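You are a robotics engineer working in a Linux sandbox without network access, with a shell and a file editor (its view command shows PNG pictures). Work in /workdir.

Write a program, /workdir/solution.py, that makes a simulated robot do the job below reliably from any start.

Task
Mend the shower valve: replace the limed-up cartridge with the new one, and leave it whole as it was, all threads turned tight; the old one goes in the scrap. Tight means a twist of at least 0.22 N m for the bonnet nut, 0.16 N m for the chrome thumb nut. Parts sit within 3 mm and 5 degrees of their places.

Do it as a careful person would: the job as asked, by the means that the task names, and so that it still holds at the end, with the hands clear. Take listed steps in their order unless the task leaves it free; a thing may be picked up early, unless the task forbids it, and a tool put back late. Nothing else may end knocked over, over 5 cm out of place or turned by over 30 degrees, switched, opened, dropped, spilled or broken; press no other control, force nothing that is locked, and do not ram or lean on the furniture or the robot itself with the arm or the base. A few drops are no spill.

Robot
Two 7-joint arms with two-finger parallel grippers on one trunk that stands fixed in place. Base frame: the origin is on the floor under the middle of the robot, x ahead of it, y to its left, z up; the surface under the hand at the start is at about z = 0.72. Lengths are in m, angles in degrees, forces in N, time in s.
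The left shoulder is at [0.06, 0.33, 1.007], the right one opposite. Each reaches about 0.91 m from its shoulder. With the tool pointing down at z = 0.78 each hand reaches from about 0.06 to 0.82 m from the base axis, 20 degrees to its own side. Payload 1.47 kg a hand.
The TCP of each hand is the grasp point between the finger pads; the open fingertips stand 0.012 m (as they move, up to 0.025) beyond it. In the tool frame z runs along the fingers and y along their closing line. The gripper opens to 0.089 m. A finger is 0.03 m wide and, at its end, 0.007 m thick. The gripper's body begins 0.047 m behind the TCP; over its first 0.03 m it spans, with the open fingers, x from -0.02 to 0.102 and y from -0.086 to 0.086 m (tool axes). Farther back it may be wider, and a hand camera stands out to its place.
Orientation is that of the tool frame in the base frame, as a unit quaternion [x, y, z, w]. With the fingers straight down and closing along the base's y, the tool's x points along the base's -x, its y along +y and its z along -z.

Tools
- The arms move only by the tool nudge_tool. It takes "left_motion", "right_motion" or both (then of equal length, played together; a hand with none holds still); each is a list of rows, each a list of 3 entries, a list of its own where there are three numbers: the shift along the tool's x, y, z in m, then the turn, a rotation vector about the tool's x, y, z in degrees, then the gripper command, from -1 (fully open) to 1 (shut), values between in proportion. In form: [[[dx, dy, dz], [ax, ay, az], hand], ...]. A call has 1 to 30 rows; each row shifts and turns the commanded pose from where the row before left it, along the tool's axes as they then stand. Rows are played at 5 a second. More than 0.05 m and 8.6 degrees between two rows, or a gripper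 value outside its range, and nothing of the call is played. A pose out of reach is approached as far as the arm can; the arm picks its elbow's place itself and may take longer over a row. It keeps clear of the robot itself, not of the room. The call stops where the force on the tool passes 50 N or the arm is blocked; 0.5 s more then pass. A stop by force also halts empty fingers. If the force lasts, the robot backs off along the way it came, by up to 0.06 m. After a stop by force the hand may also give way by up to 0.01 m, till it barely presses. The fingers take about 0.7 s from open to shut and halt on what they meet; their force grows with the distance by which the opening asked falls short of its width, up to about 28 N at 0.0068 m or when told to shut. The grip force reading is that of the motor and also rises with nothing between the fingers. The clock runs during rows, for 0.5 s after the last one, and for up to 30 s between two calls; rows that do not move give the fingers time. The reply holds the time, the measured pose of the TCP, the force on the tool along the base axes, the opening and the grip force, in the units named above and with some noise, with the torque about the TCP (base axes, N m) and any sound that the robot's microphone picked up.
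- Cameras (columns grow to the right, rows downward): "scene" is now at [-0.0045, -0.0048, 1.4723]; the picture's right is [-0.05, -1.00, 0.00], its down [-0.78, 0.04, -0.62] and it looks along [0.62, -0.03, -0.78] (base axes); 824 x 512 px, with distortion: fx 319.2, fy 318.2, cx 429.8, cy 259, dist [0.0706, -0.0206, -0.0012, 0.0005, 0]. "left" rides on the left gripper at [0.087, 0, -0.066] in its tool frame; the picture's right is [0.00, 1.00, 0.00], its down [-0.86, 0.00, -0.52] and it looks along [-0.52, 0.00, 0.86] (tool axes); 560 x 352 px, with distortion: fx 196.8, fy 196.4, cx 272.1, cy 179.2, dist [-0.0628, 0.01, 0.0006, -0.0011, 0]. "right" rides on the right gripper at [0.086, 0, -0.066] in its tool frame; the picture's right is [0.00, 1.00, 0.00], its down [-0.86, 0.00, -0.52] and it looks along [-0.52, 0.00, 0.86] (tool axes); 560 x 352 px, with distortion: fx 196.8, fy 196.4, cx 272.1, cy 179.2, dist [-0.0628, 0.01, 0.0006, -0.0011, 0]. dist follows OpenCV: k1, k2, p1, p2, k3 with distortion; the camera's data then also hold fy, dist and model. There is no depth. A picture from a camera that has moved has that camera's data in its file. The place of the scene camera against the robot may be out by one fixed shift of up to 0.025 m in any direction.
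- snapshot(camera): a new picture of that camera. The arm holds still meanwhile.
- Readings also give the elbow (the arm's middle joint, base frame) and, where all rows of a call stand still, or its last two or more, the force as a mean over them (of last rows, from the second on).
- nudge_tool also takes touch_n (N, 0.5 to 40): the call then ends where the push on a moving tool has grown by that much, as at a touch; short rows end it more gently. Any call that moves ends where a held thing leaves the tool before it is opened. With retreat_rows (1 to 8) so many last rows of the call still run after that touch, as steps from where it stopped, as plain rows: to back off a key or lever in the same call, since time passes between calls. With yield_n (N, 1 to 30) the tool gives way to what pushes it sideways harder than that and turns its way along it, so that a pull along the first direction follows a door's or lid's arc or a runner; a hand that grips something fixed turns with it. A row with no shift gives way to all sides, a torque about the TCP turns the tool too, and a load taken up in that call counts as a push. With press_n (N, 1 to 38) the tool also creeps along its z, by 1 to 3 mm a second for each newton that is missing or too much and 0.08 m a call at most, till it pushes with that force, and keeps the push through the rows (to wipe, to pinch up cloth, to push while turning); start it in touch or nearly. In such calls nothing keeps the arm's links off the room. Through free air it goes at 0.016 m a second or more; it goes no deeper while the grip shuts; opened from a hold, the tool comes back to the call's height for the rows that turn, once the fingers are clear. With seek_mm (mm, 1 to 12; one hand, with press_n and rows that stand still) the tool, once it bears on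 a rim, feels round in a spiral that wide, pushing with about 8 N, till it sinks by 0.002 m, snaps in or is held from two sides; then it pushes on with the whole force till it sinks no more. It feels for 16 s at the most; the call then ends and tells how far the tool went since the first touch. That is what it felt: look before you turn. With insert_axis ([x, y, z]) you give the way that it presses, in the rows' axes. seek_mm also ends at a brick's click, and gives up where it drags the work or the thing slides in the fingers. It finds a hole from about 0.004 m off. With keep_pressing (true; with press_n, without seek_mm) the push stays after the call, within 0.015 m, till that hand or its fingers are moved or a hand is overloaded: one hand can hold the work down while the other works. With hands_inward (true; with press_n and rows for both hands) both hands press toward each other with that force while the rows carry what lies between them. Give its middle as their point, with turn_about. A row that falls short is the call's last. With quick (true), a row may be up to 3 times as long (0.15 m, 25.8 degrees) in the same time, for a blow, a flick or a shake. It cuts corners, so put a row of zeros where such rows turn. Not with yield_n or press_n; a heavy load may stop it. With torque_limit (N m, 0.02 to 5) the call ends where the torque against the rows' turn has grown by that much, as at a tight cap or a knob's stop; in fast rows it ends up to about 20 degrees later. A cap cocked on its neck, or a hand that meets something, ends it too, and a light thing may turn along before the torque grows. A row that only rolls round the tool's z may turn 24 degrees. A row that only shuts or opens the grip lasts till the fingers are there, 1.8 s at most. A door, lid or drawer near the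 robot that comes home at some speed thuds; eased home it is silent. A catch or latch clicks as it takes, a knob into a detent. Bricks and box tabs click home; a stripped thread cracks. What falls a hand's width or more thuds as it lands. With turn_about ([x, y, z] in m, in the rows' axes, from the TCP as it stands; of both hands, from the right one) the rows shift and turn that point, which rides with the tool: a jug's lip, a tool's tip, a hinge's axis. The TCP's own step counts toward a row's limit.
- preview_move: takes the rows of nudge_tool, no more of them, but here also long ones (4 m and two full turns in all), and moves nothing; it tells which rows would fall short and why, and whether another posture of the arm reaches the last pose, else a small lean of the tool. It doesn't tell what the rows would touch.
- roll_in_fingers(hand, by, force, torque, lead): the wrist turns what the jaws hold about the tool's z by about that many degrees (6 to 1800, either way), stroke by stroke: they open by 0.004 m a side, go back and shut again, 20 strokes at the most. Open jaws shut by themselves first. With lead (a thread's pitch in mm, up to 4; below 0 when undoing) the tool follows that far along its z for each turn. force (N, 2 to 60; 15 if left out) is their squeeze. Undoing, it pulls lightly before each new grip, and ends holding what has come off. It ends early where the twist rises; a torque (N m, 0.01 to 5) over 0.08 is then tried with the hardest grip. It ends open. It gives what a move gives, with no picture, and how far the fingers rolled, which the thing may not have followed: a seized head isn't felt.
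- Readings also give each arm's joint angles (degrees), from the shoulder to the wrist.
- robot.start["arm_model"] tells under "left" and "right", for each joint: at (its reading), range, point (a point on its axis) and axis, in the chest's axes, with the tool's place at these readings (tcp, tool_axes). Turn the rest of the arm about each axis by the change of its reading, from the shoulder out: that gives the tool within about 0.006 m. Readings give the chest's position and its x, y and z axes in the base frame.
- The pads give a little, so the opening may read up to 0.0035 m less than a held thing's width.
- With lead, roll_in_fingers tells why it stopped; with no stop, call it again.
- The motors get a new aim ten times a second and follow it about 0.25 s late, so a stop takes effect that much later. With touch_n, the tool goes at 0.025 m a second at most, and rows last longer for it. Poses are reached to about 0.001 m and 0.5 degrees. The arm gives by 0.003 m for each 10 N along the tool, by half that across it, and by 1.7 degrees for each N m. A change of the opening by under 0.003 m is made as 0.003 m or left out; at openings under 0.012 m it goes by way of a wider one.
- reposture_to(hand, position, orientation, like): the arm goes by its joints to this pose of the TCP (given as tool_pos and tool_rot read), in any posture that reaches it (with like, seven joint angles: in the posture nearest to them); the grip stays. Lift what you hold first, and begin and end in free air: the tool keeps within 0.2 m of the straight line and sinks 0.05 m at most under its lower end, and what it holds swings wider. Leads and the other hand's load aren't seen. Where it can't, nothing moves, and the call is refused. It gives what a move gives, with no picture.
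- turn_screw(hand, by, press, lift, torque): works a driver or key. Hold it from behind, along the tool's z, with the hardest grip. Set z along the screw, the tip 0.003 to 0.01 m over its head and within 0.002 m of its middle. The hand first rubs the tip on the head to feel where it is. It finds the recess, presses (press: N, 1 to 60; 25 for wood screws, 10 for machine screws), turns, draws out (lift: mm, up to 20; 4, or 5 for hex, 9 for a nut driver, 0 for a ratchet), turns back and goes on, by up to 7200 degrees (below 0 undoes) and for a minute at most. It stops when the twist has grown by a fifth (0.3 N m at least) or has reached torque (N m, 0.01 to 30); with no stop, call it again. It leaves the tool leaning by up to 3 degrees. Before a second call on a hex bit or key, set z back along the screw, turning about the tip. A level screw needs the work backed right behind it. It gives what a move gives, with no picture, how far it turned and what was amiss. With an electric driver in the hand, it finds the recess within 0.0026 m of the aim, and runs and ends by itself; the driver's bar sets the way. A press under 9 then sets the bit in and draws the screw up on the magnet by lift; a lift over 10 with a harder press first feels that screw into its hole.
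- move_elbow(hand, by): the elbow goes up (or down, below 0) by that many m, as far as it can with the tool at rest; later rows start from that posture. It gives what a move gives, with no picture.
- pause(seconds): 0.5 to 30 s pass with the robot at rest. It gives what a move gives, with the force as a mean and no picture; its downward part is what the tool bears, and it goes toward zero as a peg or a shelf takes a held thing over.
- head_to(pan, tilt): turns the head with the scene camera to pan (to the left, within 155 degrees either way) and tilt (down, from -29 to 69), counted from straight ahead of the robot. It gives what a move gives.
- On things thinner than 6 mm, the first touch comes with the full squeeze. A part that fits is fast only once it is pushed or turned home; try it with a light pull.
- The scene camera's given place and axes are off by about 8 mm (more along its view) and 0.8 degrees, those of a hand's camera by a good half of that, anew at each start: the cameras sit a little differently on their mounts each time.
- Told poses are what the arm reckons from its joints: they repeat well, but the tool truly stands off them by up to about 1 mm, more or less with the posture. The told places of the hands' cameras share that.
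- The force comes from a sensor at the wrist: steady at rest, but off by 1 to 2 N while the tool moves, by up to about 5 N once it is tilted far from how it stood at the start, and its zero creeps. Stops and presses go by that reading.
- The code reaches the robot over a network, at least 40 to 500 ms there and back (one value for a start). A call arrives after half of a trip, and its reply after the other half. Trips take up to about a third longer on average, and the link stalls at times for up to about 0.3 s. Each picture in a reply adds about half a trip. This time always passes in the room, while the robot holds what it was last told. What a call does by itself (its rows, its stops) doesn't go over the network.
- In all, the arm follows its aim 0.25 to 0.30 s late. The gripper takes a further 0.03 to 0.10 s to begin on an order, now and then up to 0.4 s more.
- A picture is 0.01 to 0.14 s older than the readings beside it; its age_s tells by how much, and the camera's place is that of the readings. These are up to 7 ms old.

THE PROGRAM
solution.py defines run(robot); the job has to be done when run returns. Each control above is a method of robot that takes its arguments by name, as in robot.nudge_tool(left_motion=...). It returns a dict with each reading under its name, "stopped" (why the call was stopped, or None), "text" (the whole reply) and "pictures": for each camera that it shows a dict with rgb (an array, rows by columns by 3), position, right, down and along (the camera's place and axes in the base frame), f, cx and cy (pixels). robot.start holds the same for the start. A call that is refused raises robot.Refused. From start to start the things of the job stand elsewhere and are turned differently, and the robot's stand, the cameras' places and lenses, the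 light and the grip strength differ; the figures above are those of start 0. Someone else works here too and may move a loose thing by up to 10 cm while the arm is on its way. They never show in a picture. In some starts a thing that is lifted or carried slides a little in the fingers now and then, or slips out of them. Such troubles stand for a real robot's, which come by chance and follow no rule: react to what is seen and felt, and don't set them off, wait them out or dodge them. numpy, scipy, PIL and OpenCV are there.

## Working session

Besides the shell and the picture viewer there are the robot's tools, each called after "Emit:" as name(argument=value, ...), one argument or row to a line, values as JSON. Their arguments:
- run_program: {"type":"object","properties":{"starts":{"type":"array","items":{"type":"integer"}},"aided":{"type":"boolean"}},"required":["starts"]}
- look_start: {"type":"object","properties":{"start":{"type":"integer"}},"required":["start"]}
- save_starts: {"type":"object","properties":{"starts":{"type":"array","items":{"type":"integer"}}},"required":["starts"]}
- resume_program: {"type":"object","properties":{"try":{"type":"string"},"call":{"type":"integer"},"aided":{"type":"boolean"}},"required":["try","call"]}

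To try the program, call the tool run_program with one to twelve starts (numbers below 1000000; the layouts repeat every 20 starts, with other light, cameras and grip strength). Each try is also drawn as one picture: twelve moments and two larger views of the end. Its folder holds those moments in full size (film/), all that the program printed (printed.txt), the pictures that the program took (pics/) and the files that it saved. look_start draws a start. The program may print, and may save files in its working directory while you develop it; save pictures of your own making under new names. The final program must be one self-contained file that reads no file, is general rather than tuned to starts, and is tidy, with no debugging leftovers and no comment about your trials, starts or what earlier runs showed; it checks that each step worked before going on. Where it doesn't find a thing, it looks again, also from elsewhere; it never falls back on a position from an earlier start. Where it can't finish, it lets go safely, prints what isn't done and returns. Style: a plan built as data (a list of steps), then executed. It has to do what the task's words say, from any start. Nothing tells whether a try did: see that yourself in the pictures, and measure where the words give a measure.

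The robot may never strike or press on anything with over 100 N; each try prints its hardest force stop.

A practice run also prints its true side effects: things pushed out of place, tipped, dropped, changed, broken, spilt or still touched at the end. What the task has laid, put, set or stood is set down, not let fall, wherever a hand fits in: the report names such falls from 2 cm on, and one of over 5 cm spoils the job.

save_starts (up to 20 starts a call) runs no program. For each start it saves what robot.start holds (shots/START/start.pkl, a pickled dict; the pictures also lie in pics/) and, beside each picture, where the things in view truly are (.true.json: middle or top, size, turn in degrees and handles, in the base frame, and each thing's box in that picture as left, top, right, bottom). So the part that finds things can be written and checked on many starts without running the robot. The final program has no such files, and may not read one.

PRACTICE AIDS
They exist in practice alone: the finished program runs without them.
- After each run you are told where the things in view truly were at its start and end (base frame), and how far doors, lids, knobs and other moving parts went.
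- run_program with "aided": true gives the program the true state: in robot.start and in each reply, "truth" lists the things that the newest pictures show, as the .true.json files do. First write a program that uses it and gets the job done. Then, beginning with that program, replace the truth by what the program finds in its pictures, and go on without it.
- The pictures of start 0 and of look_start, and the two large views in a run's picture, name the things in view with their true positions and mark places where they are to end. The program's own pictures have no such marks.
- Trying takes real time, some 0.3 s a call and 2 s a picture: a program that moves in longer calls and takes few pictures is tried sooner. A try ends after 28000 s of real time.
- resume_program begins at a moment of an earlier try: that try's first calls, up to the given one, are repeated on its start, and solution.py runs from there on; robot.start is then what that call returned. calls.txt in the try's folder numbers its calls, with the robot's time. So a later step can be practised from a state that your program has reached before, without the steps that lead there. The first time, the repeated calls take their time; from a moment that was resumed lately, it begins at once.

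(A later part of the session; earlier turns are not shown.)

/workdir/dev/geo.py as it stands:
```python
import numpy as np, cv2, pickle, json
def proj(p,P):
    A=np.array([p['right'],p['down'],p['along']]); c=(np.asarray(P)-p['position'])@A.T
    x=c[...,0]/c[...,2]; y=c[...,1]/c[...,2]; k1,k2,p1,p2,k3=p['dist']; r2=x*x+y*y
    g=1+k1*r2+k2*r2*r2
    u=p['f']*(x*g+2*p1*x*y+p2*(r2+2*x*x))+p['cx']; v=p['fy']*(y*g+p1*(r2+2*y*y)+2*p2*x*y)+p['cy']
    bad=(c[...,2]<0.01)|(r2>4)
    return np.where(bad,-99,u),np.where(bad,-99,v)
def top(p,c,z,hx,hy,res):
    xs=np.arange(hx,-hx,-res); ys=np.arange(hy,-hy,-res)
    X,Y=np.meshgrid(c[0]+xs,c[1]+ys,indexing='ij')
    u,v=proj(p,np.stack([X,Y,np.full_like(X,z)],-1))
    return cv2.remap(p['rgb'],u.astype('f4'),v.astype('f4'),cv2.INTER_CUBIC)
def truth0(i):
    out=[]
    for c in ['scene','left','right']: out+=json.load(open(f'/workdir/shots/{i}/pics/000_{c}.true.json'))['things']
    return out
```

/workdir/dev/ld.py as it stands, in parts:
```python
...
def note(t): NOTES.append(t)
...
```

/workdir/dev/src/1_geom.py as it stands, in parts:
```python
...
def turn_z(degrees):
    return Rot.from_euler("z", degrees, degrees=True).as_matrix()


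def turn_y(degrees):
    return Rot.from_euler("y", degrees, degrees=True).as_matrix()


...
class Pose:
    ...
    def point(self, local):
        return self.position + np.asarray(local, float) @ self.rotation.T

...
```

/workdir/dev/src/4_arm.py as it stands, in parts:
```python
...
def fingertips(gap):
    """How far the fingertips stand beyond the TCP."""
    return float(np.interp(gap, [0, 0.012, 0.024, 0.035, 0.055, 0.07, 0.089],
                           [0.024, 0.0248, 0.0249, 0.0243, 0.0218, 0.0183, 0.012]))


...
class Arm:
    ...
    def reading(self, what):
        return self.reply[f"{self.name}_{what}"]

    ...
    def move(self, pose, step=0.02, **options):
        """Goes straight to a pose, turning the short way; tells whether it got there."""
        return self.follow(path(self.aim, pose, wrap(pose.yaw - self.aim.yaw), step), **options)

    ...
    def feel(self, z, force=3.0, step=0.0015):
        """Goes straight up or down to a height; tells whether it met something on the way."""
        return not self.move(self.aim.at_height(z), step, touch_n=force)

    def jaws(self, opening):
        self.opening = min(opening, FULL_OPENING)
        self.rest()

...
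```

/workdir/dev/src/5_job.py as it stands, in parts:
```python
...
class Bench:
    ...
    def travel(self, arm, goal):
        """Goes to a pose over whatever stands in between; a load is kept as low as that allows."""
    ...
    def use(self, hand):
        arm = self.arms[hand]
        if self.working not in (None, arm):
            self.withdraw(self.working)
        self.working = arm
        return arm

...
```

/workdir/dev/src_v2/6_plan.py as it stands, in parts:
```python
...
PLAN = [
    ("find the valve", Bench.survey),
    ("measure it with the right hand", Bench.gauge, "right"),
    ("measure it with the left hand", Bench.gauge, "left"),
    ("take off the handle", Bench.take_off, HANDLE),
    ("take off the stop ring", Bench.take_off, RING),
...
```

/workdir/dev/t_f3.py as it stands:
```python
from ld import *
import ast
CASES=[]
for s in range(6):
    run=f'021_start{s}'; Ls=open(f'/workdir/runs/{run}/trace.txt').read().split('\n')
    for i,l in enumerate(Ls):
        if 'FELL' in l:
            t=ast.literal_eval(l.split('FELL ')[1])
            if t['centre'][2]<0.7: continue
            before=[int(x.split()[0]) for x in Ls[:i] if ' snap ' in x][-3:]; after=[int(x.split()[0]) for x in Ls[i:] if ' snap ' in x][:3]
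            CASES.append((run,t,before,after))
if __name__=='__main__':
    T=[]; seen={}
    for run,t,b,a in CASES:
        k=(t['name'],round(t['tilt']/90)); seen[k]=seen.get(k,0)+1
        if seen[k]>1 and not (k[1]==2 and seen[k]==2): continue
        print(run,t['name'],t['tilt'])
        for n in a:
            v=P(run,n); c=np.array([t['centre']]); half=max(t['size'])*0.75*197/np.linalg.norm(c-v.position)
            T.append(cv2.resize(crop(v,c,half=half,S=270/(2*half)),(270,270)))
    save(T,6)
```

```bash
cd /workdir/dev; cat src/5_job.py
```

```text
# ---------------------------------------------------------------- the work

class Bench:
    """The two arms, and what is known of where things are."""

    def __init__(self, robot):
        self.robot = robot
        self.arms = {name: Arm(robot, name) for name in ("left", "right")}
        self.working = None             # the arm that is over the table
        self.valve = None
        self.tray = None
        self.clutter = np.zeros((0, 4))     # the leaflet, and spots that turned out not to be free
        self.fitted = set(AS_FOUND)     # the parts on the valve
        self.loose = {}                 # the poses of the parts that stand about
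        self.lost = None                # a part that has slipped from the fingers, and where
        self.whim = np.random.default_rng(0)    # so that a second attempt differs from the first

    # ------------------------------------------------------------ getting about

    def seat(self, part):
        return (self.arms[part.hand].valve or self.valve) @ Pose(part.seat)

    def obstacles(self, but=None):
        rows = [self.clutter, posts(VALVE_BODY, self.valve)]
        rows += [posts(TRAY_BODY, self.tray)] if self.tray else []
        rows += [posts(part.body, self.seat(part)) for part in self.fitted if part is not but]
        rows += [posts(part.body, pose) for part, pose in self.loose.items() if part is not but]
        return np.vstack(rows)

    def in_tray(self, part, pose):
        if self.tray is None or part.bottom(pose) > self.tray.z + 0.01:
            return False
        rows = posts(part.body, self.tray.inverse() @ pose)
        return bool(np.all(np.abs(rows[:, :2]) < np.array(TRAY_SIZE) / 2))

    def awkwardness(self, arm, pose, gap=None, but=None):
        """Zero for a hand pose that is well within reach and clear of things, else more."""
        room = room_between(arm.body(pose, gap), self.obstacles(but))
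        return (max(0.02 - room, 0) * 100 + max(arm.overreach(pose), 0) * 200
                + max(abs(arm.off_middle(pose)) - WRIST_SWING, 0) / 10)

    def travel(self, arm, goal):
        """Goes to a pose over whatever stands in between; a load is kept as low as that allows."""
        start, step = arm.aim, 0.025 if arm.load else 0.035
        turn = arm.turn_to(start, arm.wound(), goal)
        standing = np.vstack([self.obstacles(), [*self.valve.raised(0.015).position, np.inf]])
        lowest = -np.inf if arm.load else max(start.z, goal.z)
        routes = []
        for corner in (start.position / 2 + goal.position / 2, (start.position[0], goal.position[1], goal.z),
                       (goal.position[0], start.position[1], goal.z)):
            middle = start.turned(turn / 2).moved_to(corner)
            across = path(start, middle, turn / 2, step) + path(middle, goal, turn / 2, step)[1:]
            for _ in range(2):
                needed = np.array([max(pose.z + rise_to_clear(arm.body(pose), standing, 0.02), lowest) for pose in across])
                heights = np.minimum(np.maximum.accumulate(needed), np.maximum.accumulate(needed[::-1])[::-1])
                heights = maximum_filter1d(np.maximum(heights, np.minimum(start.z, goal.z)), 3)
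                across = [arm.drawn_in(pose.at_height(z)) for pose, z in zip(across, heights)]
            length = sum(apart(a.position, b.position) for a, b in zip(across, across[1:]))
            routes.append((length + heights.max() + heights.mean(), across))
        stops = [start] + min(routes, key=lambda route: route[0])[1] + [goal]
        poses = [start]
        for a, b in zip(stops, stops[1:]):
            poses += path(a, b, wrap(b.yaw - a.yaw), 0.02 if apart(a.position, b.position) < 0.01 else 0.036)[1:]
        arrived = arm.follow(poses)
        self.check_hold(arm)
        if not arrived and np.linalg.norm(arm.pose.position - goal.position) > 0.02:
            raise Setback(f"the {arm.name} arm was stopped on its way")

    def withdraw(self, arm):
        """Takes a hand up and to its own side, out of the other's way and the head camera's."""
        pose = Pose([0.33, 0.42 * arm.side, 1.05], 120 * arm.side)
        if self.valve:
            self.travel(arm, pose)
        else:
            arm.follow(path(arm.aim, pose, arm.turn_to(arm.aim, arm.wound(), pose), 0.035))

    def use(self, hand):
        arm = self.arms[hand]
        if self.working not in (None, arm):
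            self.withdraw(self.working)
        self.working = arm
        return arm

    # ------------------------------------------------------------ looking

    def survey(self):
        """Finds the valve, the tray, the leaflet and the new cartridge with the head camera."""
        for arm in self.arms.values():
            self.withdraw(arm)
        for pan, tilt in ((0, 52), (0, 40), (0, 64), (25, 52), (-25, 52)):
            self.robot.head_to(pan=pan, tilt=tilt)
            view = View(self.robot.snapshot(camera="scene")["pictures"]["scene"])
            face = find_arcs(view, (0.5, 0.0), TABLE_HEIGHT + FACE_HEIGHT, 0.4, 0.003)
            if face:
                break
        else:
            raise Trouble("the valve was not found")
        self.valve = face.at_height(TABLE_HEIGHT)
        self.clutter = find_leaflet(view, self.valve)
        tray = find_tray(view, self.valve.position, self.valve.z, 0.7)
        self.tray = tray and tray[0]
        cartridge = find_blue(view, self.valve, 0.7)
        if cartridge:
            self.loose[NEW_CARTRIDGE] = cartridge

    def correct_survey(self, valve):
        """Moves all that the head camera saw by as much as it had the valve wrong."""
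        shift = valve.position - self.valve.position
        self.valve = valve
        self.clutter = self.clutter + [*shift, 0]
        self.tray = self.tray and self.tray.moved_to(self.tray.position + shift)
        self.loose = {part: pose.moved_to(pose.position + shift) for part, pose in self.loose.items()}

    def gauge(self, hand):
        """Measures the valve's pose, and the camera's mounting, as one arm reckons them."""
        arm = self.use(hand)
        views = []
        for yaw, offset, height in ((90, 0.04, 0.30), (60, 0.087, 0.23), (90, 0, 0.19), (180, 0.07, 0.19),
                                    (270, 0, 0.19)):
            yaw *= arm.side
            self.travel(arm, Pose(self.valve.position + offset * heading(yaw) + (0, 0, height), yaw))
            view = arm.look()
            face = find_arcs(view, self.valve.position, self.valve.z + FACE_HEIGHT, 0.03 if views else 0.1)
            if face and not views and not any(other.valve for other in self.arms.values()):
                self.correct_survey(face.at_height(self.valve.z))
            views.append((view, face))
        valve, _ = fit_valve(views, self.valve)

        arm.jaws(0.0)
        above = HANDLE.seat[2] + HANDLE.height + fingertips(0.0)
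        self.travel(arm, Pose(valve.point([0, 0, above + 0.02]), 180 * arm.side))
        if not arm.feel(valve.z + above - 0.02, force=2.5, step=0.001):
            raise Setback("the handle was not felt where the pictures show it")
        table = arm.pose.z - above
        arm.move(arm.aim.raised(0.02))
        arm.valve, arm.mount = fit_valve(views, self.valve, table)
        self.correct_survey(arm.valve)

    def viewpoint(self, arm, spot, radius, height, yaw):
        """A hand pose, with about that yaw, from which the camera looks down on a spot."""
        options = []
        for turn in (0, 30, -30, 60, -60, 90, -90, 135, -135, 180):
            for extra in (0.0, 0.03, 0.06, 0.1):
                offset = (CAMERA_OFFSET - 0.5 * radius) * heading(yaw + turn)
                pose = arm.drawn_in(Pose(spot + offset + (0, 0, height + extra), yaw + turn))
                missed = apart(pose.position, spot + offset)
                options.append((self.awkwardness(arm, pose) + abs(turn) / 300 + 5 * extra + 30 * missed, pose))
        return min(options, key=lambda option: option[0])[1]

    def look_for(self, arm, part, guess, reach, extra=0.0, turn=0.0):
        height = max(0.09, part.height + 0.04, 2.2 * part.radius) + extra
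        guess = guess.at_height(arm.valve.z)
        yaw = self.best_grip(arm, part, guess).yaw + turn
        self.travel(arm, self.viewpoint(arm, guess.position, part.radius, height, yaw))
        return recognise(arm.look(), part, guess, reach, self.taken(part) + [(self.valve.position, 0.08)])[0]

    def taken(self, but):
        """The places and radii of the other loose parts."""
        return [(pose.position, 0.8 * part.body[0][2]) for part, pose in self.loose.items() if part is not but]

    def locate(self, arm, part):
        """Finds a part that stands on the table, at or near the place where it was last seen."""
        last = self.loose.get(part) or self.valve @ Pose([*part.aside, 0])
        for reach, extra, turn in ((0.14, 0.0, 0), (0.18, 0.05, 100), (0.18, 0.05, -100)):
            guess, pose = last, self.look_for(arm, part, last, reach, extra, turn)
            for _ in range(3):
                if pose is None:
                    break
                askew = abs(wrap(pose.yaw - guess.yaw)) if part is HANDLE else 0
                self.loose[part] = pose
                if apart(pose.position, guess.position) < 0.012 and askew < 10 and not extra:
                    return pose
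                guess, extra = pose, 0.0
                pose = self.look_for(arm, part, guess, 0.14)
        self.loose.pop(part, None)
        self.lost = part, last
        raise Setback(f"the {part.name} no longer stands where it stood")

    # ------------------------------------------------------------ holding

    def best_grip(self, arm, part, pose):
        """The hand pose for gripping a part that suits both its place and its seat."""
        def cost(grip):
            places = [pose] if part.thread else [pose, self.seat(part)]
            return sum(self.awkwardness(arm, place @ grip, part.width + 0.016, part) * weight
                       + abs(arm.off_middle(place @ grip) + 60 * arm.side) / 1000
                       for place, weight in zip(places, (1.0, 0.3)))

        return pose @ min((Pose([0, 0, part.hold], yaw) for yaw in part.grips), key=cost)

    def grip(self, arm, part, pose):
        hand = self.best_grip(arm, part, pose)
        arm.jaws(part.width + 0.016)
        above = part.height - part.hold + fingertips(arm.gap)
        self.travel(arm, hand.raised(above + 0.025))
        if arm.feel(hand.z + 0.001, force=4.0, step=0.004):
            raise Setback(f"the fingers met something on their way down to the {part.name}")
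        arm.settle(hand)
        arm.jaws(0.0)
        if abs(arm.gap - part.width) > 0.003:
            raise Setback(f"the fingers did not close on the {part.name}")
        self.note_hold(arm, part, pose)

    def note_hold(self, arm, part, pose):
        """Notes a part's pose in the jaws, which have centred it between them."""
        held = arm.pose.inverse() @ pose
        yaw = 90 * round(held.yaw / 90) if part.width < 0.02 else held.yaw
        arm.load, arm.held = part, Pose([held.position[0], 0, held.position[2]], yaw)
        self.loose.pop(part, None)

    def check_hold(self, arm):
        part = arm.load
        if part and arm.gap < part.width - 0.004:
            self.lost, arm.load = (part, arm.pose @ arm.held), None
            self.fitted.discard(part)
            raise Setback(f"the {part.name} slipped out of the fingers")

    def check_slide(self, arm):
        """Sees with the hand's camera how far the held part has slid down or tipped in the fingers."""
        self.check_hold(arm)
        part, held = arm.load, find_in_hand(arm.look(), arm.load, arm.pose, arm.held)
        if held is None:
            raise Setback(f"the {part.name} does not sit square in the fingers")
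        note(f"held {held.position.round(4)} pitch {np.degrees(held.rotation[0, 2]):.1f}")
        arm.held = held

    def release(self, arm):
        """Opens the jaws and rises till the fingers are clear of the part."""
        part, arm.load = arm.load, None
        arm.jaws(arm.gap + 0.014)
        top = posts(part.body, arm.pose @ arm.held)[:, 2].max()
        arm.move(arm.aim.raised(top + 0.01 - arm.body(arm.pose)[:, 2].min()), 0.01)

    def lift_clear(self, arm, force):
        """Lifts the held part straight up, off the valve if it is on it; lets go if it is caught."""
        part, rise = arm.load, 0.015
        if apart((arm.pose @ arm.held).position, self.seat(part).position) < 0.02:
            rise = max(rise, self.valve.z + part.entry + 0.01 - arm.underside)
        caught = arm.feel(arm.aim.z + rise, force, step=0.005)
        self.check_hold(arm)
        if caught:
            self.release(arm)
            raise Setback(f"the {part.name} did not come free")
        self.fitted.discard(part)

    def set_down(self, arm, pose):
        """Stands the held part on a level surface."""
        part, hand = arm.load, pose @ arm.held.inverse()
        self.travel(arm, hand.raised(0.045))
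        lowest = pose.z + part.hold - 0.012
        touched = arm.feel(hand.z + 0.012, force=3.0, step=0.004) or arm.feel(lowest, force=2.0, step=0.001)
        self.check_hold(arm)
        if arm.underside > pose.z + 0.004:
            self.check_slide(arm)
        if arm.underside > pose.z + 0.004 or not touched:
            self.clutter = np.vstack([self.clutter, posts(part.body, pose)])
            raise Setback(f"the {part.name} did not come to stand where it should")
        self.loose[part] = Pose([*(arm.pose @ arm.held).position[:2], pose.z], (arm.pose @ arm.held).yaw)
        self.release(arm)

    def free_spot(self, arm, rotation):
        """A pose, clear of all else, in which the held part rests on the table with that rotation but for its yaw."""
        part, standing, options = arm.load, self.obstacles(), []
        laid = Pose(rotation=rotation)
        laid = laid.raised(-part.bottom(laid))
        hand = laid @ arm.held.inverse()
        lean, nearest = np.sin(np.radians(hand.tilt)), -0.11 if laid.tilt < 10 else -0.05
        for x, y in product(np.arange(-0.1, 0.13, 0.02), np.arange(0.18, 0.56, 0.02) * arm.side):
            spot = arm.valve @ Pose([x, y, 0])
            room = room_between(posts(part.body, spot @ laid, -1), standing)
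            cost = 100 * (max(0.035 - room, 0) + max(nearest - x + part.radius, 0)) + 3 * apart((x, y), part.aside)
            options.append((cost, spot))
        spots = sorted(options, key=lambda option: option[0])[:20 + int(40 * lean)]
        options = []
        for (cost, spot), turn in product(spots, range(-180, 180, 30)):
            there = spot.turned(turn) @ hand
            sideways = abs(abs(arm.off_middle(there)) - 70) / 60
            options.append((cost + self.awkwardness(arm, there) + abs(turn) / 1000 + lean * sideways, spot.turned(turn)))
        return min(options, key=lambda option: option[0])[1] @ laid

    def put_aside(self, arm):
        """Stands the held part on a free spot of the table."""
        self.set_down(arm, self.free_spot(arm, np.eye(3)))

    # ------------------------------------------------------------ threads and seats

    def unscrew(self, arm, part):
        thread, turned = part.thread, 0.0
        hand = self.seat(part).raised(part.hold)
        while turned < 3 * 360 * thread.length / (thread.pitch / 1000):
            rolled, why = arm.roll(by=-1800, force=30, lead=-thread.pitch)
            turned += max(rolled, 90)
            if "come off" in why and abs(arm.gap - part.width) < 0.003:
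                arm.jaws(0.0)
                self.note_hold(arm, part, Pose(self.seat(part).raised(thread.length).position, arm.pose.yaw))
                return
            arm.jaws(part.width + 0.012)
            risen = min(turned / 360 * thread.pitch / 1000, thread.length)
            arm.settle(Pose(hand.raised(risen).position, arm.aim.yaw))
        raise Setback(f"the {part.name} did not come off its thread")

    def screw_down(self, arm, part):
        thread, turned = part.thread, 0.0
        hand = self.seat(part).raised(part.hold)
        arm.load = None
        self.fitted.add(part)
        if arm.held.z < -part.hold - 0.002:
            arm.jaws(part.width + 0.012)
            arm.settle(Pose(hand.raised(thread.length).position, arm.aim.yaw))
        while True:
            rolled, why = arm.roll(by=1800, force=30, lead=thread.pitch, torque=thread.tight + 0.05)
            turned += max(rolled, 90)
            arm.jaws(part.width + 0.012)
            left = 0.0 if "twist" in why else max(thread.length - turned / 360 * thread.pitch / 1000, 0)
            arm.settle(Pose(hand.raised(left).position, arm.aim.yaw))
            if "twist" in why:
                return
            if turned > 2 * 360 * thread.length / (thread.pitch / 1000):
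                raise Setback(f"the {part.name} did not catch on its thread")

    def tighten(self, arm, part):
        """Turns a nut on in small steps, in a full grip, till the wrist at rest bears enough twist."""
        hand, still = self.seat(part).raised(part.hold), (np.zeros(3), np.zeros(3))
        for margin in (0.07, 0.05, 0.03):
            arm.move(Pose(hand.position, arm.aim.yaw - np.clip(arm.wound(), -170, 170) / 2))
            arm.settle(Pose(hand.position, arm.aim.yaw))
            wanted, borne = arm.twist + part.thread.tight + margin, 0
            arm.jaws(0.0)
            for _ in range(25):
                arm.play([(np.zeros(3), np.array([0, 0, -2.0])), still])
                borne += arm.twist >= wanted
                if borne == 3:
                    break
            arm.aim = arm.pose
            arm.jaws(part.width + 0.012)
            if borne == 3:
                return
        raise Setback(f"the {part.name} did not come tight")

    def insert(self, arm, part):
        """Lowers the held part onto its seat or its thread, feeling for the way if it catches."""
        seat = self.seat(part).raised(part.thread.length if part.thread else 0.0)
        if part.thread:
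            seat = seat.turned(arm.aim.yaw - arm.wound() + arm.held.yaw - seat.yaw)
        entry, lowest = seat.at_height(self.valve.z + part.entry + 0.005), seat.z + part.hold - 0.004

        def seated():
            self.check_hold(arm)
            return arm.underside < seat.z + 0.002

        self.travel(arm, entry.raised(0.025) @ arm.held.inverse())
        for turn in (0, 3, -3):
            self.check_slide(arm)
            arm.settle(entry.turned(turn) @ arm.held.inverse(), 0.0005)
            arm.feel(lowest, force=4.0, step=0.0015)
            if not seated():
                self.check_slide(arm)
            if not seated():
                arm.rest(5, press_n=8, seek_mm=3)
            if not seated():
                arm.feel(lowest, force=6.0, step=0.0015)
            if seated():
                return
            arm.feel(arm.aim.z + entry.z - arm.underside, force=15.0, step=0.003)
        raise Setback(f"the {part.name} would not go onto its seat")

    def standing_proud(self, arm, part):
        """Presses lightly on a fitted part's top; gives how far above its place that is."""
        gap = 0.55 * part.width if part.width > 0.02 else 0.0
        top = Pose(self.seat(part).raised(part.height + fingertips(gap)).position, arm.aim.yaw)
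        arm.move(arm.aim.at_height(top.z + 0.018), 0.01)
        arm.jaws(gap)
        arm.move(top.raised(0.018))
        arm.feel(top.z - 0.006, force=4.0, step=0.0015)
        proud = arm.pose.z - top.z
        arm.move(top.raised(0.02), 0.01)
        return proud

    # ------------------------------------------------------------ the steps

    def lift_off(self, arm, part):
        self.grip(arm, part, self.seat(part))
        if part.thread:
            arm.load = None
            self.unscrew(arm, part)
        self.lift_clear(arm, 12.0 if part.thread else 35.0)

    def take_off(self, part):
        """Takes a part off the valve and stands it on the table."""
        arm = self.use(part.hand)
        if part in self.fitted:
            self.lift_off(arm, part)
        if arm.load:
            self.put_aside(arm)

    def scrap(self, part):
        """Takes a part off the valve and stands it in the tray."""
        arm = self.use(part.hand)
        if part in self.fitted:
            self.lift_off(arm, part)
        if not arm.load:
            if self.in_tray(part, self.loose[part]):
                return
            self.grip(arm, part, self.locate(arm, part))
        for _ in range(4):
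            guess = self.tray or self.valve @ Pose([0.1, 0.35, 0])
            self.travel(arm, self.viewpoint(arm, guess.position, 0.08, 0.24, 240))
            found = find_tray(arm.look(), guess.position, arm.valve.z, 0.3)
            if found:
                self.tray, whole = found
                if whole:
                    break
        else:
            raise Setback("the scrap tray was not found")
        poses = [Pose(self.tray.position + (0, 0, TRAY_FLOOR), yaw) for yaw in range(0, 360, 30)]
        self.set_down(arm, min(poses, key=lambda pose: self.awkwardness(arm, pose.raised(0.06) @ arm.held.inverse())
                               + abs(wrap(pose.yaw - arm.held.yaw - arm.aim.yaw)) / 1000))

    def fit(self, part):
        """Puts a part from the table onto the valve; a nut is turned tight."""
        arm = self.use(part.hand)
        if arm.load:
            self.put_aside(arm)
        if part in self.fitted:
            self.take_off(part)
        self.grip(arm, part, self.locate(arm, part))
        self.insert(arm, part)
        if part.thread:
            self.screw_down(arm, part)
            self.tighten(arm, part)
        else:
            self.fitted.add(part)
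            self.release(arm)
        proud = self.standing_proud(arm, part)
        note(f"proud {proud * 1000:.1f}")
        if abs(proud) > 0.002:
            raise Setback(f"the {part.name} is {proud * 1000:.0f} mm off its height")
        if part is HANDLE:
            seat = self.seat(part)
            self.travel(arm, self.viewpoint(arm, seat.position, part.radius, 0.11, arm.aim.yaw))
            pose = recognise(arm.look(), part, seat, 0.01)[0]
            note(f"handle yaw {pose and pose.yaw - seat.yaw}")
            if pose is None or abs(wrap(pose.yaw - seat.yaw)) > 3.5:
                raise Setback("the handle does not point as it did")

    def clear_hands(self):
        if self.working:
            self.withdraw(self.working)
            self.working = None

    # ------------------------------------------------------------ when things go wrong

    def floors(self, part):
        """A function that lists the heights on which a fallen part may rest near a place."""
        standing, seat = self.obstacles(), self.seat(part)
        standing = standing[(standing[:, 3] > 0.015) & (standing[:, 2] < self.valve.z + 0.14)]

        def near(place):
            heights = [self.valve.z, *standing[np.hypot(*(standing[:, :2] - place).T) < standing[:, 3] + 0.02, 2]]
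            if apart(place, seat.position) < 0.015 + 0.45 * part.span:
                heights += list(np.append(np.arange(seat.z, self.valve.z + part.entry, 0.008), self.valve.z + part.entry))
            heights = np.sort(heights)
            return heights[np.diff(heights, prepend=0) > 0.0035]

        return near

    def sightings(self, arm, part, spot, reach, height):
        """Looks at a spot from three sides; gives the pictures and what in them may be a fallen part."""
        views, middle = [], -arm.off_middle(Pose(spot))
        for turn in (-105, 0, 105):
            self.travel(arm, self.viewpoint(arm, spot, 0.75 * (height + 0.066), height, middle + turn))
            views.append(arm.look())
        others = [(other, self.seat(other)) for other in self.fitted - {OLD_CARTRIDGE, NEW_CARTRIDGE}]
        others = [(pose.point(other.middle), other.body[0][2]) for other, pose in others + list(self.loose.items())]
        found = [(score, lie) for score, lie in scan(views, part, spot, reach, self.floors(part))
                 if all(np.linalg.norm(lie[:3] - place) > 0.8 * radius for place, radius in others)]
        return views, found

    def search(self, arm, part, last):
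        """Finds a part however it lies, round its last place first and then all over the arm's side."""
        table = self.valve.z
        spots = [self.valve.point([x, y * arm.side, 0]) for x, y in product((0.0, 0.22), (-0.2, 0.05, 0.3, 0.5))]
        best, best_seen = None, 0.42
        for spot in [last.at_height(table).position] + sorted(spots, key=lambda spot: apart(spot, last.position)):
            views, found = self.sightings(arm, part, spot, 0.2, 0.21)
            fits = sorted((fit_lie(views, part, lie) for _, lie in distinct(found, part, 8)), key=lambda fit: -fit[1])
            note(f"wide {[(f[0].round(3).tolist(), round(f[1], 2)) for f in fits[:4]]}")
            for lie, seen, _ in fits[:3]:
                if seen < 0.35:
                    break
                foot = np.array([*lie[:2], max(part.bottom(lying(part, lie)), table)])
                views, found = self.sightings(arm, part, foot, 0.6 * part.span, max(0.09, 1.6 * part.span))
                lie, seen = likeliest_lie(views, part, found) if found else (None, 0.0)
                note(f"close {lie is not None and lie.round(4).tolist()} {seen:.2f}")
                if seen > best_seen:
                    best, best_seen = lying(part, lie), seen
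                if seen > 0.55:
                    break
            if best:
                return best
        raise Trouble(f"the {part.name} was not found")

    def turn_up(self, arm, part, pose):
        """Takes a fallen part and sets it on a free spot, upright or else on its side."""
        options = sorted(regrips(part, pose, part.bottom(pose)), key=lambda option: option[0])[:300]
        if not options:
            raise Trouble(f"the {part.name} lies so that it cannot be gripped")
        cost, hand, width, pitch = min(options, key=lambda option: (
            option[0] + self.awkwardness(arm, option[1], option[2] + 0.014) + self.whim.uniform(0, 0.1)))
        note(f"regrip {cost:.2f} awk {self.awkwardness(arm, hand, width + 0.014):.2f} tilt {hand.tilt:.0f} width {width} end {pitch} contact {(hand.inverse() @ pose).point(part.clasps[0].centre).round(4)}")
        arm.jaws(width + 0.014)
        self.travel(arm, hand.raised(0.04))
        arm.settle(hand.raised(0.04))
        if arm.feel(hand.z, force=3.0, step=0.002) and arm.pose.z > hand.z + 0.003:
            raise Setback(f"the fingers met something on their way down to the {part.name}")
        arm.jaws(0.0)
        if abs(arm.gap - width) > 0.005:
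            raise Setback(f"the fingers did not close on the {part.name}")
        arm.load, arm.held = part, arm.pose.inverse() @ pose
        try:
            self.lift_clear(arm, 12.0)
            there = self.free_spot(arm, turn_y(pitch) @ arm.held.rotation) @ arm.held.inverse()
            self.travel(arm, there.raised(0.03))
            arm.feel(there.z + 0.01, force=3.0, step=0.004) or arm.feel(there.z - 0.005, force=2.0, step=0.001)
            self.check_hold(arm)
        finally:
            if arm.load:
                self.lost = part, arm.pose @ arm.held
                self.release(arm)

    def recover(self):
        """Finds the lost part and brings it upright onto the table, unless it has fallen where it may stay."""
        part = self.lost[0]
        arm, seat = self.use(part.hand), self.seat(part)
        for _ in range(2 * ATTEMPTS):
            pose = self.search(arm, *self.lost)
            upright = pose.tilt < 4 or part is RING and pose.tilt > 176
            if upright and apart(pose.position, seat.position) < 0.004 and pose.z < seat.z + 0.008:
                self.fitted.add(part)
            elif upright and pose.z < self.valve.z + 0.005 or part is OLD_CARTRIDGE and self.in_tray(part, pose):
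                self.loose[part] = pose
            else:
                self.lost = part, pose
                self.turn_up(arm, part, pose)
                continue
            self.lost = None
            return
        raise Trouble(f"the {part.name} could not be stood upright")

    def back_off(self):
        """After a setback: an empty hand opens if it is shut on something, and the hand rises."""
        arm = self.working
        if arm is None:
            return
        if not arm.load and arm.opening == 0:
            arm.jaws(arm.gap + 0.014)
        arm.feel(arm.aim.z + 0.04, force=20.0, step=0.005)

    def give_up(self):
        """Stands what is held on the table and takes the hands clear."""
        arm = self.working
        for _ in range(2):
            try:
                if arm and arm.load:
                    self.put_aside(arm)
                self.clear_hands()
                return
            except (Setback, self.robot.Refused):
                self.back_off()
```

```bash
cd /workdir/dev; cat src/6_plan.py hook.py build.sh; ls; ls ..
```

```text
# ---------------------------------------------------------------- the plan

PLAN = [
    ("find the valve", Bench.survey),
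    ("measure it with the right hand", Bench.gauge, "right"),
    ("measure it with the left hand", Bench.gauge, "left"),
    ("take off the handle", Bench.take_off, HANDLE),
    ("take off the stop ring", Bench.take_off, RING),
    ("undo the left thumb nut", Bench.take_off, LEFT_NUT),
    ("undo the right thumb nut", Bench.take_off, RIGHT_NUT),
    ("take off the face plate", Bench.take_off, PLATE),
    ("undo the bonnet nut", Bench.take_off, BONNET),
    ("put the old cartridge in the scrap", Bench.scrap, OLD_CARTRIDGE),
    ("fit the new cartridge", Bench.fit, NEW_CARTRIDGE),
    ("screw on the bonnet nut", Bench.fit, BONNET),
    ("fit the face plate", Bench.fit, PLATE),
    ("screw on the right thumb nut", Bench.fit, RIGHT_NUT),
    ("screw on the left thumb nut", Bench.fit, LEFT_NUT),
    ("fit the stop ring", Bench.fit, RING),
    ("fit the handle", Bench.fit, HANDLE),
    ("take the hands clear", Bench.clear_hands),
]


def carry_out(bench, words, action, *arguments):
    for _ in range(ATTEMPTS):
        try:
            if bench.lost:
                bench.recover()
            return action(bench, *arguments)
        except (Setback, bench.robot.Refused) as setback:
            print(f"{words}: {setback}")
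            bench.back_off()
    raise Trouble(f"{ATTEMPTS} attempts failed")


def run(robot):
    bench = Bench(robot)
    for number, step in enumerate(PLAN):
        try:
            carry_out(bench, *step)
        except Trouble as trouble:
            bench.give_up()
            print(f"Stopped: {trouble}. Not done: {'; '.join(words for words, *_ in PLAN[number:])}.")
            return
    print("The valve is mended.")


# ================================================================ development only
import pickle, time, traceback, sys as _sys
_log = open('trace.txt', 'w')
def note(text):
    _log.write('      * %s\n' % text); _log.flush()

class Spy:
    def __init__(s, robot):
        s.r = robot; s.start = robot.start; s.Refused = robot.Refused; s.n = 0; s.last = robot.start; s.seen = {}; s.rel = None
    def __getattr__(s, name):
        def call(**k):
            s.n += 1
            who = [f.name for f in traceback.extract_stack()[:-1] if f.name not in ('play', 'follow', '<module>', 'run', '_run', 'carry_out', 'carry', 'rest', 'move', 'look')][-3:]
            drop = globals().get('DROPS', {}).get(getattr(s, 'step', None))
            if drop and name == 'nudge_tool' and s.bench.working and s.bench.working.load and drop[0] in who:
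                arm = s.bench.working; key = arm.name + '_motion'; rows = k[key]; del DROPS[s.step]
                rng = np.random.default_rng(int(abs(s.start['left_tool_pos'][0] * 1e4 + s.start['right_tool_pos'][1] * 1e5)) + s.n)
                at = min(int(rng.uniform(*drop[1:]) * len(rows)), len(rows) - 1)
                wide = 1 - 2 * (arm.load.width + 0.006) / FULL_OPENING
                rows = rows[:at] + [[a, b, wide] for a, b, _ in rows[at:at + 3]]
                s.r.nudge_tool(**{key: rows + [[[0, 0, 0], [0, 0, 0], wide]]}); note('DROP %s at row %d of %d' % (arm.load.name, at, len(k[key])))
                r = s.r.nudge_tool(**{key: [[[0, 0, 0], [0, 0, 0], 1]]}); r['stopped'] = 'the held thing left the tool'
                fake = r
            else: fake = None
            try: r = fake or getattr(s.r, name)(**k)
            except s.r.Refused as e:
                note('REFUSED %s %s' % (name, e)); raise
            if name == 'snapshot':
                d = dict(r['pictures'][k['camera']]); b = s.bench; arm = b.arms.get(k['camera'])
                d['rgb'] = cv2.imencode('.png', d['rgb'])[1]
                d.update(truth=r.get('truth'), who=who, step=s.step, readings={a: v for a, v in s.last.items() if a != 'pictures'})
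                if arm: d.update(mount=arm.mount, table=arm.valve and arm.valve.z, held=arm.load and (arm.load.name, arm.held.position, arm.held.rotation))
                pickle.dump(d, open('p%03d.pkl' % s.n, 'wb'))
                _log.write('%d snap %s %s\n' % (s.n, k['camera'], '>'.join(who)))
            else:
                s.last = r
                h = k.get('hand') or ('left' if 'left_motion' in k else 'right')
                R = Rot.from_quat(r[h + '_tool_rot']).as_matrix() @ TOOL_AXES
                e = Rot.from_matrix(R).as_euler('xyz', degrees=True)
                extra = [x for x in r['text'].split('\n') if not x.startswith(('left_', 'right_', 'chest', 'head pan', 'time_s')) and 'joints allow' not in x and x.strip()]
                extra = ' | '.join(extra).replace("; the commanded pose now lies on the row's line, as far along as the tool got", '').replace('the force on the tool changed by as much as was asked', 'touch')
                _log.write('%d t%.0f %s %s p %.4f %.4f %.4f e %.1f %.1f %.1f F %.1f %.1f %.1f Tz %.2f g %.4f %.0f j7 %.0f %s\n' % (
                    s.n, r['time_s'], h[0], '>'.join(who), *r[h + '_tool_pos'], *e, *r[h + '_wrist_force'], r[h + '_wrist_torque'][2], r[h + '_finger_gap'], r[h + '_gripper_force'], r[h + '_joint angles'][6], extra[:300]))
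            for t in r.get('truth') or []:
                c = np.array(t.get('centre', t.get('top'))); key = t['name']
                old = s.seen.setdefault(key, [])
                if not any(np.abs(c - o[0]).max() < 0.0015 and abs(wrap(t['yaw'] - o[1])) < 3 and abs((t.get('tilt') or 0) - o[2]) < 2 for o in old):
                    old.append((c, t['yaw'], t.get('tilt') or 0)); del old[:-(3 if 'thumb' in key else 1)]
                    if s.n > 1: _log.write('        T %s %.3f %.3f %.3f y%.0f t%s\n' % (key, *c, t['yaw'], t.get('tilt')))
            _log.flush()
            return r
        return call

_run, _carry_out, _init, _locate = run, carry_out, Bench.__init__, Bench.locate
def carry_out(bench, words, *a):
    bench.robot.step = words; _log.write('== %s\n' % words)
    if words == globals().get('STOP_AT'): raise SystemExit
    return _carry_out(bench, words, *a)
def _i(self, robot):
    _init(self, robot); robot.bench = self
Bench.__init__ = _i
def _l(self, arm, part):
    p = _locate(self, arm, part); note('located %s %.4f %.4f yaw %.1f' % (part.name, *p.position[:2], p.yaw)); return p
Bench.locate = _l
_print = print
def print(*a):
    note('PRINT ' + ' '.join(map(str, a))); _print(*a)
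def run(robot):
    spy = Spy(robot); t = time.process_time()
    try: _run(spy)
    except SystemExit: pass
    except Exception: print(traceback.format_exc())
    for a in spy.bench.arms.values():
        if a.valve: note('valve %s %s %.2f mount %s' % (a.name, a.valve.position.round(4), a.valve.yaw, a.mount.round(4)))
    note('cpu %.0f' % (time.process_time() - t))
#!/bin/bash
# build.sh [dev [extra python line]]
cd /workdir/dev
cat $(ls src/[0-9]*.py | LC_ALL=C sort) > ../solution.py
if [ "$1" = dev ]; then cat hook.py >> ../solution.py; echo "$2" >> ../solution.py; else sed -i '/^ *note(/d' ../solution.py; fi
python3 -m py_compile ../solution.py && rm -rf ../__pycache__ && wc -l ../solution.py
build.sh
e1.py
e10.py
e11.py
e2.py
e3.py
e4.py
e5.py
e6.py
e7.py
e8.py
e9.py
fallback_1.py
geo.py
head.py
hook.py
ld.py
lib0.py
mont.py
p1_geom.py
p2_view.py
src
src_v1
src_v2
t_c1.py
t_c2.py
t_cal.py
t_dims.py
t_f1.py
t_f2.py
t_f3.py
t_f4.py
t_f5.py
t_f6.py
t_g.py
t_g2.py
t_g3.py
t_h.py
t_h2.py
t_ih.py
t_ih2.py
t_ih3.py
t_ih4.py
t_j7.py
t_l.py
t_ov.py
t_r1.py
t_route.py
t_s2.py
t_slid.py
t_sub.py
t_tr.py
t_v.py
x_drop.py
x_tight.py
x_tip.py
dev
pics
runs
shots
solution.py
start0
```

```bash
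cd /workdir/dev; cat t_r1.py; echo ------; cat ld.py; echo ------; cat x_drop.py; echo -----; cat t_f5.py; ls -t | head -5; ls ../runs
```

```text
from ld import *
import ld
m=pickle.load(open('/tmp/m0.pkl','rb'))
for run,n in (('005_start0','a8'),('008_start0','e0'),('008_start0','e6'),('009_start0','f4'),('008_start0','e7')):
    v=L(run,n,m); c=v.position+v.axes[2]*(0.72-v.position[2])/v.axes[2][2]
    for part in (HANDLE,RING,LEFT_NUT,PLATE,BONNET):
        t=time.time(); out=[]
        for pose,s in likely_places(v,part,c,0.72,0.2):
            p=recognise(v,part,pose,0.003); seen=fit_upright(v,part.outline,p or pose)[1]
            out.append('(%.4f %.4f %s s%.2f q%.2f)'%(*(p or pose).position[:2],'%.1f'%p.yaw if p else '--',s,seen))
        if out: print(n,part.name,*out,'%.1fs'%(time.time()-t))
T=[]
for i in ST:
    m=pickle.load(open(f'/tmp/cal{i}right.pkl','rb'))
    t=[t for t in truth0(i) if t['name']=='new cartridge'][0]
    yaw=t['yaw']+90; P=np.array([*(np.array(t['centre'][:2])+0.002*heading(yaw)[:2]),0.72]); print(i,end=' ')
    for n in range(4):
        v=L(f'013_start{i}',f'cart{n}',m[4:]); p=recognise(v,NEW_CARTRIDGE,Pose(P+[.02,.01,0]),0.1)
        print(None if p is None else '%5.1f %5.1f %6.1f'%(*((p.position-P)[:2]*1000),wrap(p.yaw-yaw)),end=' | ')
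    sc=L(f'013_start{i}','sc'); f=find_arcs(sc,(0.5,0),0.807,0.35,0.003); V=f.at_height(0.72)
    Vt=np.array([t for t in truth0(i) if t['name']=='face plate'][0]['centre']); d=Vt-V.position
    b=find_blue(sc,V,0.6); tr=find_tray(sc,V.position,0.72,0.6); lf=find_leaflet(sc,V)
    print(((b.position+d-P)[:2]*1000).round(),((tr[0].position+d-Vt)[:2]*1000).round(),round(tr[0].yaw),tr[1],len(lf))
    im,_,_=sc.plan(V.position,0.72,0.6,0.004); im=np.clip(im,0,255).astype(np.uint8)
    for x,y,z,r in lf: cv2.circle(im,(int((x-V.position[0]+0.6)/0.004),int((y-V.position[1]+0.6)/0.004)),1,(0,255,0) if z>0.9 else (255,0,0),-1)
    T.append(np.ascontiguousarray(im.transpose(1,0,2)[::-1,::-1][:190]))
save(T,4)
------
import glob,pickle,time,sys,os,json
for _f in sorted(glob.glob('/workdir/dev/src/[0-9]*.py')): exec(compile(open(_f).read(),_f,'exec'))
from geo import truth0
NOTES=[]
def note(t): NOTES.append(t)
def L(run,n,m=np.zeros(6)): return View(pickle.load(open(f'/workdir/runs/{run}/{n}.pkl','rb')),m)
def crop(v,o,c=None,half=45,S=5):
    px=v.project(o[:,:3]); c=px.mean(0) if c is None else c
    M=np.array([[S,0,(half-c[0])*S],[0,S,(half-c[1])*S]],float)
    im=cv2.warpAffine(np.ascontiguousarray(v.picture['rgb']),M,(int(2*half*S),int(2*half*S)),flags=cv2.INTER_CUBIC)
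    for q in (px-c+half)*S: cv2.circle(im,(int(round(q[0])),int(round(q[1]))),1,(0,255,0),-1)
    return im
def save(T,cols,name='a'):
    while len(T)%cols: T.append(T[0]*0)
    cv2.imwrite(f'/workdir/pics/{name}.png',np.vstack([np.hstack(T[k:k+cols]) for k in range(0,len(T),cols)])[:,:,::-1])
ST=[1,2,3,4,5,6,7,8,9,10,13,14]
def P(run,n):
    d=pickle.load(open(f'/workdir/runs/{run}/p{int(n):03d}.pkl','rb')); d['rgb']=cv2.imdecode(d['rgb'],1)
    v=View(d,d.get('mount',np.zeros(6))); v.d=d; v.n=int(n); v.run=run; return v
def snaps(run,who):
    return [int(l.split()[0]) for l in open(f'/workdir/runs/{run}/trace.txt') if ' snap ' in l and l.strip().endswith(who)]
PARTS={p.name:p for p in AS_FOUND+(NEW_CARTRIDGE,)}
TN={'handle':'shower handle','left thumb nut':'chrome thumb nut','right thumb nut':'chrome thumb nut','old cartridge':'limed-up cartridge'}
def hand_of(v,h):
    r=v.d['readings']; return Pose(r[h+'_tool_pos'],rotation=Rot.from_quat(r[h+'_tool_rot']).as_matrix()@TOOL_AXES)
def truth_of(v,part,near):
    T=[t for t in v.d['truth'] or [] if t['name']==TN.get(part.name,part.name)]
    if not T: return None
    t=min(T,key=lambda t:np.linalg.norm(np.array(t['centre'])-near)); yaw=t['yaw']+90
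    off=0.02 if part is HANDLE else 0.002 if 'cartridge' in part.name else 0
    p=Pose(np.array(t['centre'])+off*heading(yaw)-(0,0,part.height/2),yaw); p.tilt=t.get('tilt'); return p
def part_of(v): return [p for n,p in PARTS.items() if v.d['step'].endswith(n)][0]
------
DROPS={w:('travel',0.0,0.75) for w,*_ in PLAN[3:11]}
def _scrap(self,part):
    arm=self.use(part.hand)
    if part in self.fitted: self.lift_off(arm,part)
    if arm.load: self.put_aside(arm)
def _fit(self,part):
    if 'fit the new cartridge' in DROPS: Bench.fit(self,part)
def _end(self):
    self.clear_hands()
    self.robot.snapshot(camera='scene')
    for t in self.robot.r.snapshot(camera='scene')['truth']:
        c=np.array(t.get('centre',t.get('top')))-self.valve.position
        note('END %s %.3f %.3f %.3f y%.0f t%s'%(t['name'],*c,t['yaw'],t.get('tilt')))
PLAN[9]=(PLAN[9][0],_scrap,OLD_CARTRIDGE); PLAN[10]=(PLAN[10][0],_fit,NEW_CARTRIDGE); PLAN[11:]=[('end',_end)]
def _giveup(self): _end(self)
Bench.give_up=_giveup
_ch=Bench.check_hold
def _c(self,arm):
    part=arm.load
    try: _ch(self,arm)
    except Setback: self.loose.pop(part,None); raise
Bench.check_hold=_c
-----
from t_f3 import *
from multiprocessing import Pool
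BY={'shower handle':HANDLE,'stop ring':RING,'chrome thumb nut':LEFT_NUT,'face plate':PLATE,'bonnet nut':BONNET,'limed-up cartridge':OLD_CARTRIDGE,'new cartridge':NEW_CARTRIDGE}
def cen(part,p):
    return lying(part,p).point([-0.02 if part is HANDLE else 0,0,part.height/2])
def overlay(v,part,p,size=200):
    pose=lying(part,p); e,sh=contours(part.body,part.rims,unit(v.position-p[:3])[None]@pose.rotation)
    c=cen(part,p); half=max(part.span*1.2,0.02)*197/((c-v.position)@v.axes[2])
    return cv2.resize(crop(v,placed(e[sh>0.5],pose),v.project(c),half=half,S=size/(2*half)),(size,size))
def one(case):
    run,t,b,a=case; part=BY[t['name']]; c=np.array(t['centre']); out=[]
    for ns,reach in ((a+b,0.035),):
        V=[P(run,n) for n in ns]; z=V[0].d['table']; spot=np.array([c[0],c[1],z])+(0.007,-0.011,0); t0=time.time()
        F=scan(V,part,spot,reach,lambda p:[z]); t1=time.time()-t0
        near=lambda p:np.linalg.norm(cen(part,p)-c)
        good=[(s,p) for s,p in F if near(p)<0.015]; bad=[(s,p) for s,p in F if near(p)>0.03]
        R=[fit_lie(V,part,p) for s,p in F[:10]]
        p,seen=max(R,key=lambda r:r[1],default=(np.array([*c,0,0,0]),0))
        out.append('%.0fs good %s bad %.2f | fit %.2f t%.0f d%.1f | other %.2f'%(t1,' '.join('%.2f/%d'%(s,p[4]) for s,p in good[:3]),bad[0][0] if bad else 0,seen,p[4],1000*near(p),max([s for q,s in R if abs(abs(wrap(q[4]))-abs(wrap(p[4])))>35],default=0)))
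    return '%s %-18s t%3d  %s'%(run[-1],t['name'],t['tilt'],'   ||  '.join(out)),[overlay(v,part,p) for v in V[:3]]
if __name__=='__main__':
    cv2.setNumThreads(1)
    R=Pool(os.cpu_count()).map(one,sorted(CASES,key=lambda c:c[1]['name']))
    for l,_ in R: print(l)
    save([x for _,T in R for x in T],9)
t_f5.py
t_f6.py
src
ld.py
build.sh
002_start4
003_start4
004_start0
005_start0
006_start0
007_start0
008_start0
009_start0
010_start0
011_start0
012_start0
013_start1
013_start10
013_start13
013_start14
013_start2
013_start3
013_start4
013_start5
013_start6
013_start7
013_start8
013_start9
014_start0
015_start20
015_start21
015_start22
015_start23
015_start24
015_start25
015_start26
015_start27
015_start28
015_start29
015_start30
015_start31
016_start20
017_start20
018_start32
018_start33
018_start34
018_start35
018_start36
018_start37
018_start38
018_start39
019_start32
019_start33
019_start34
019_start35
019_start36
019_start37
019_start38
019_start39
019_start43
019_start44
019_start47
019_start51
020_start100
021_start0
021_start1
021_start2
021_start3
021_start4
021_start5
```

```bash
cd /workdir/dev; cat > x_pitch.py <<'EOF'
def _pitch(self):
    arm=self.use('left'); arm.jaws(0.024)
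    for pitch in (0,-15,-30,-38,20,45,62,68,74,80):
        pose=Pose(self.valve.point([0.0,0.2,0.1]),rotation=turn_z(90)@turn_y(pitch))
        pose=Pose(self.valve.point([-0.03,0.25,0.1]),rotation=turn_z(100)@turn_y(pitch))
        self.travel(arm,pose)
        arm.feel(self.valve.z+0.045,force=3,step=0.004) or arm.feel(self.valve.z,force=2.5,step=0.001)
        a=np.radians(abs(pitch)); want=fingertips(arm.gap)*np.cos(a)+0.015*np.sin(a)
        note('PITCH %d tilt %.1f tcp %.4f want %.4f  torque %s'%(pitch,arm.pose.tilt,arm.pose.z-self.valve.z,want,arm.reading('wrist_torque')))
        if pitch>70: self.robot.snapshot(camera='scene')
        arm.move(pose)
PLAN[1:]=[PLAN[2],('pitch',_pitch)]
EOF
./build.sh dev "$(cat x_pitch.py)"
```

```text
1627 ../solution.py
```

Emit:
run_program(
  starts=[0],
  aided=true,
)

```text
start 0: the program ran to its end; ended at 150 s after 60 calls; force stops 0; side effects: none; picture: runs/022_start0/film.png
truly, at the start (base frame, m): new cartridge middle [0.526, -0.301, 0.77], turned -111.0 degrees; face plate middle [0.525, -0.05, 0.814], turned -90.0 degrees; shower handle middle [0.505, -0.05, 0.85], turned -90.0 degrees; chrome thumb nut middle [0.525, 0.01, 0.814], turned -90.0 degrees; chrome thumb nut middle [0.525, -0.11, 0.814], turned -90.0 degrees; scrap top [0.685, 0.31, 0.724], turned -90.0 degrees
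truly, at the end (base frame, m): new cartridge middle [0.526, -0.301, 0.77], turned -111.0 degrees; face plate middle [0.525, -0.05, 0.814], turned -90.0 degrees; shower handle middle [0.505, -0.05, 0.85], turned -90.0 degrees; chrome thumb nut middle [0.525, 0.01, 0.814], turned -90.0 degrees; chrome thumb nut middle [0.525, -0.11, 0.814], turned -90.0 degrees; scrap top [0.685, 0.31, 0.724], turned -90.0 degrees; scrap tray middle [0.685, 0.31, 0.735], turned -90.0 degrees
The valve is mended.
```

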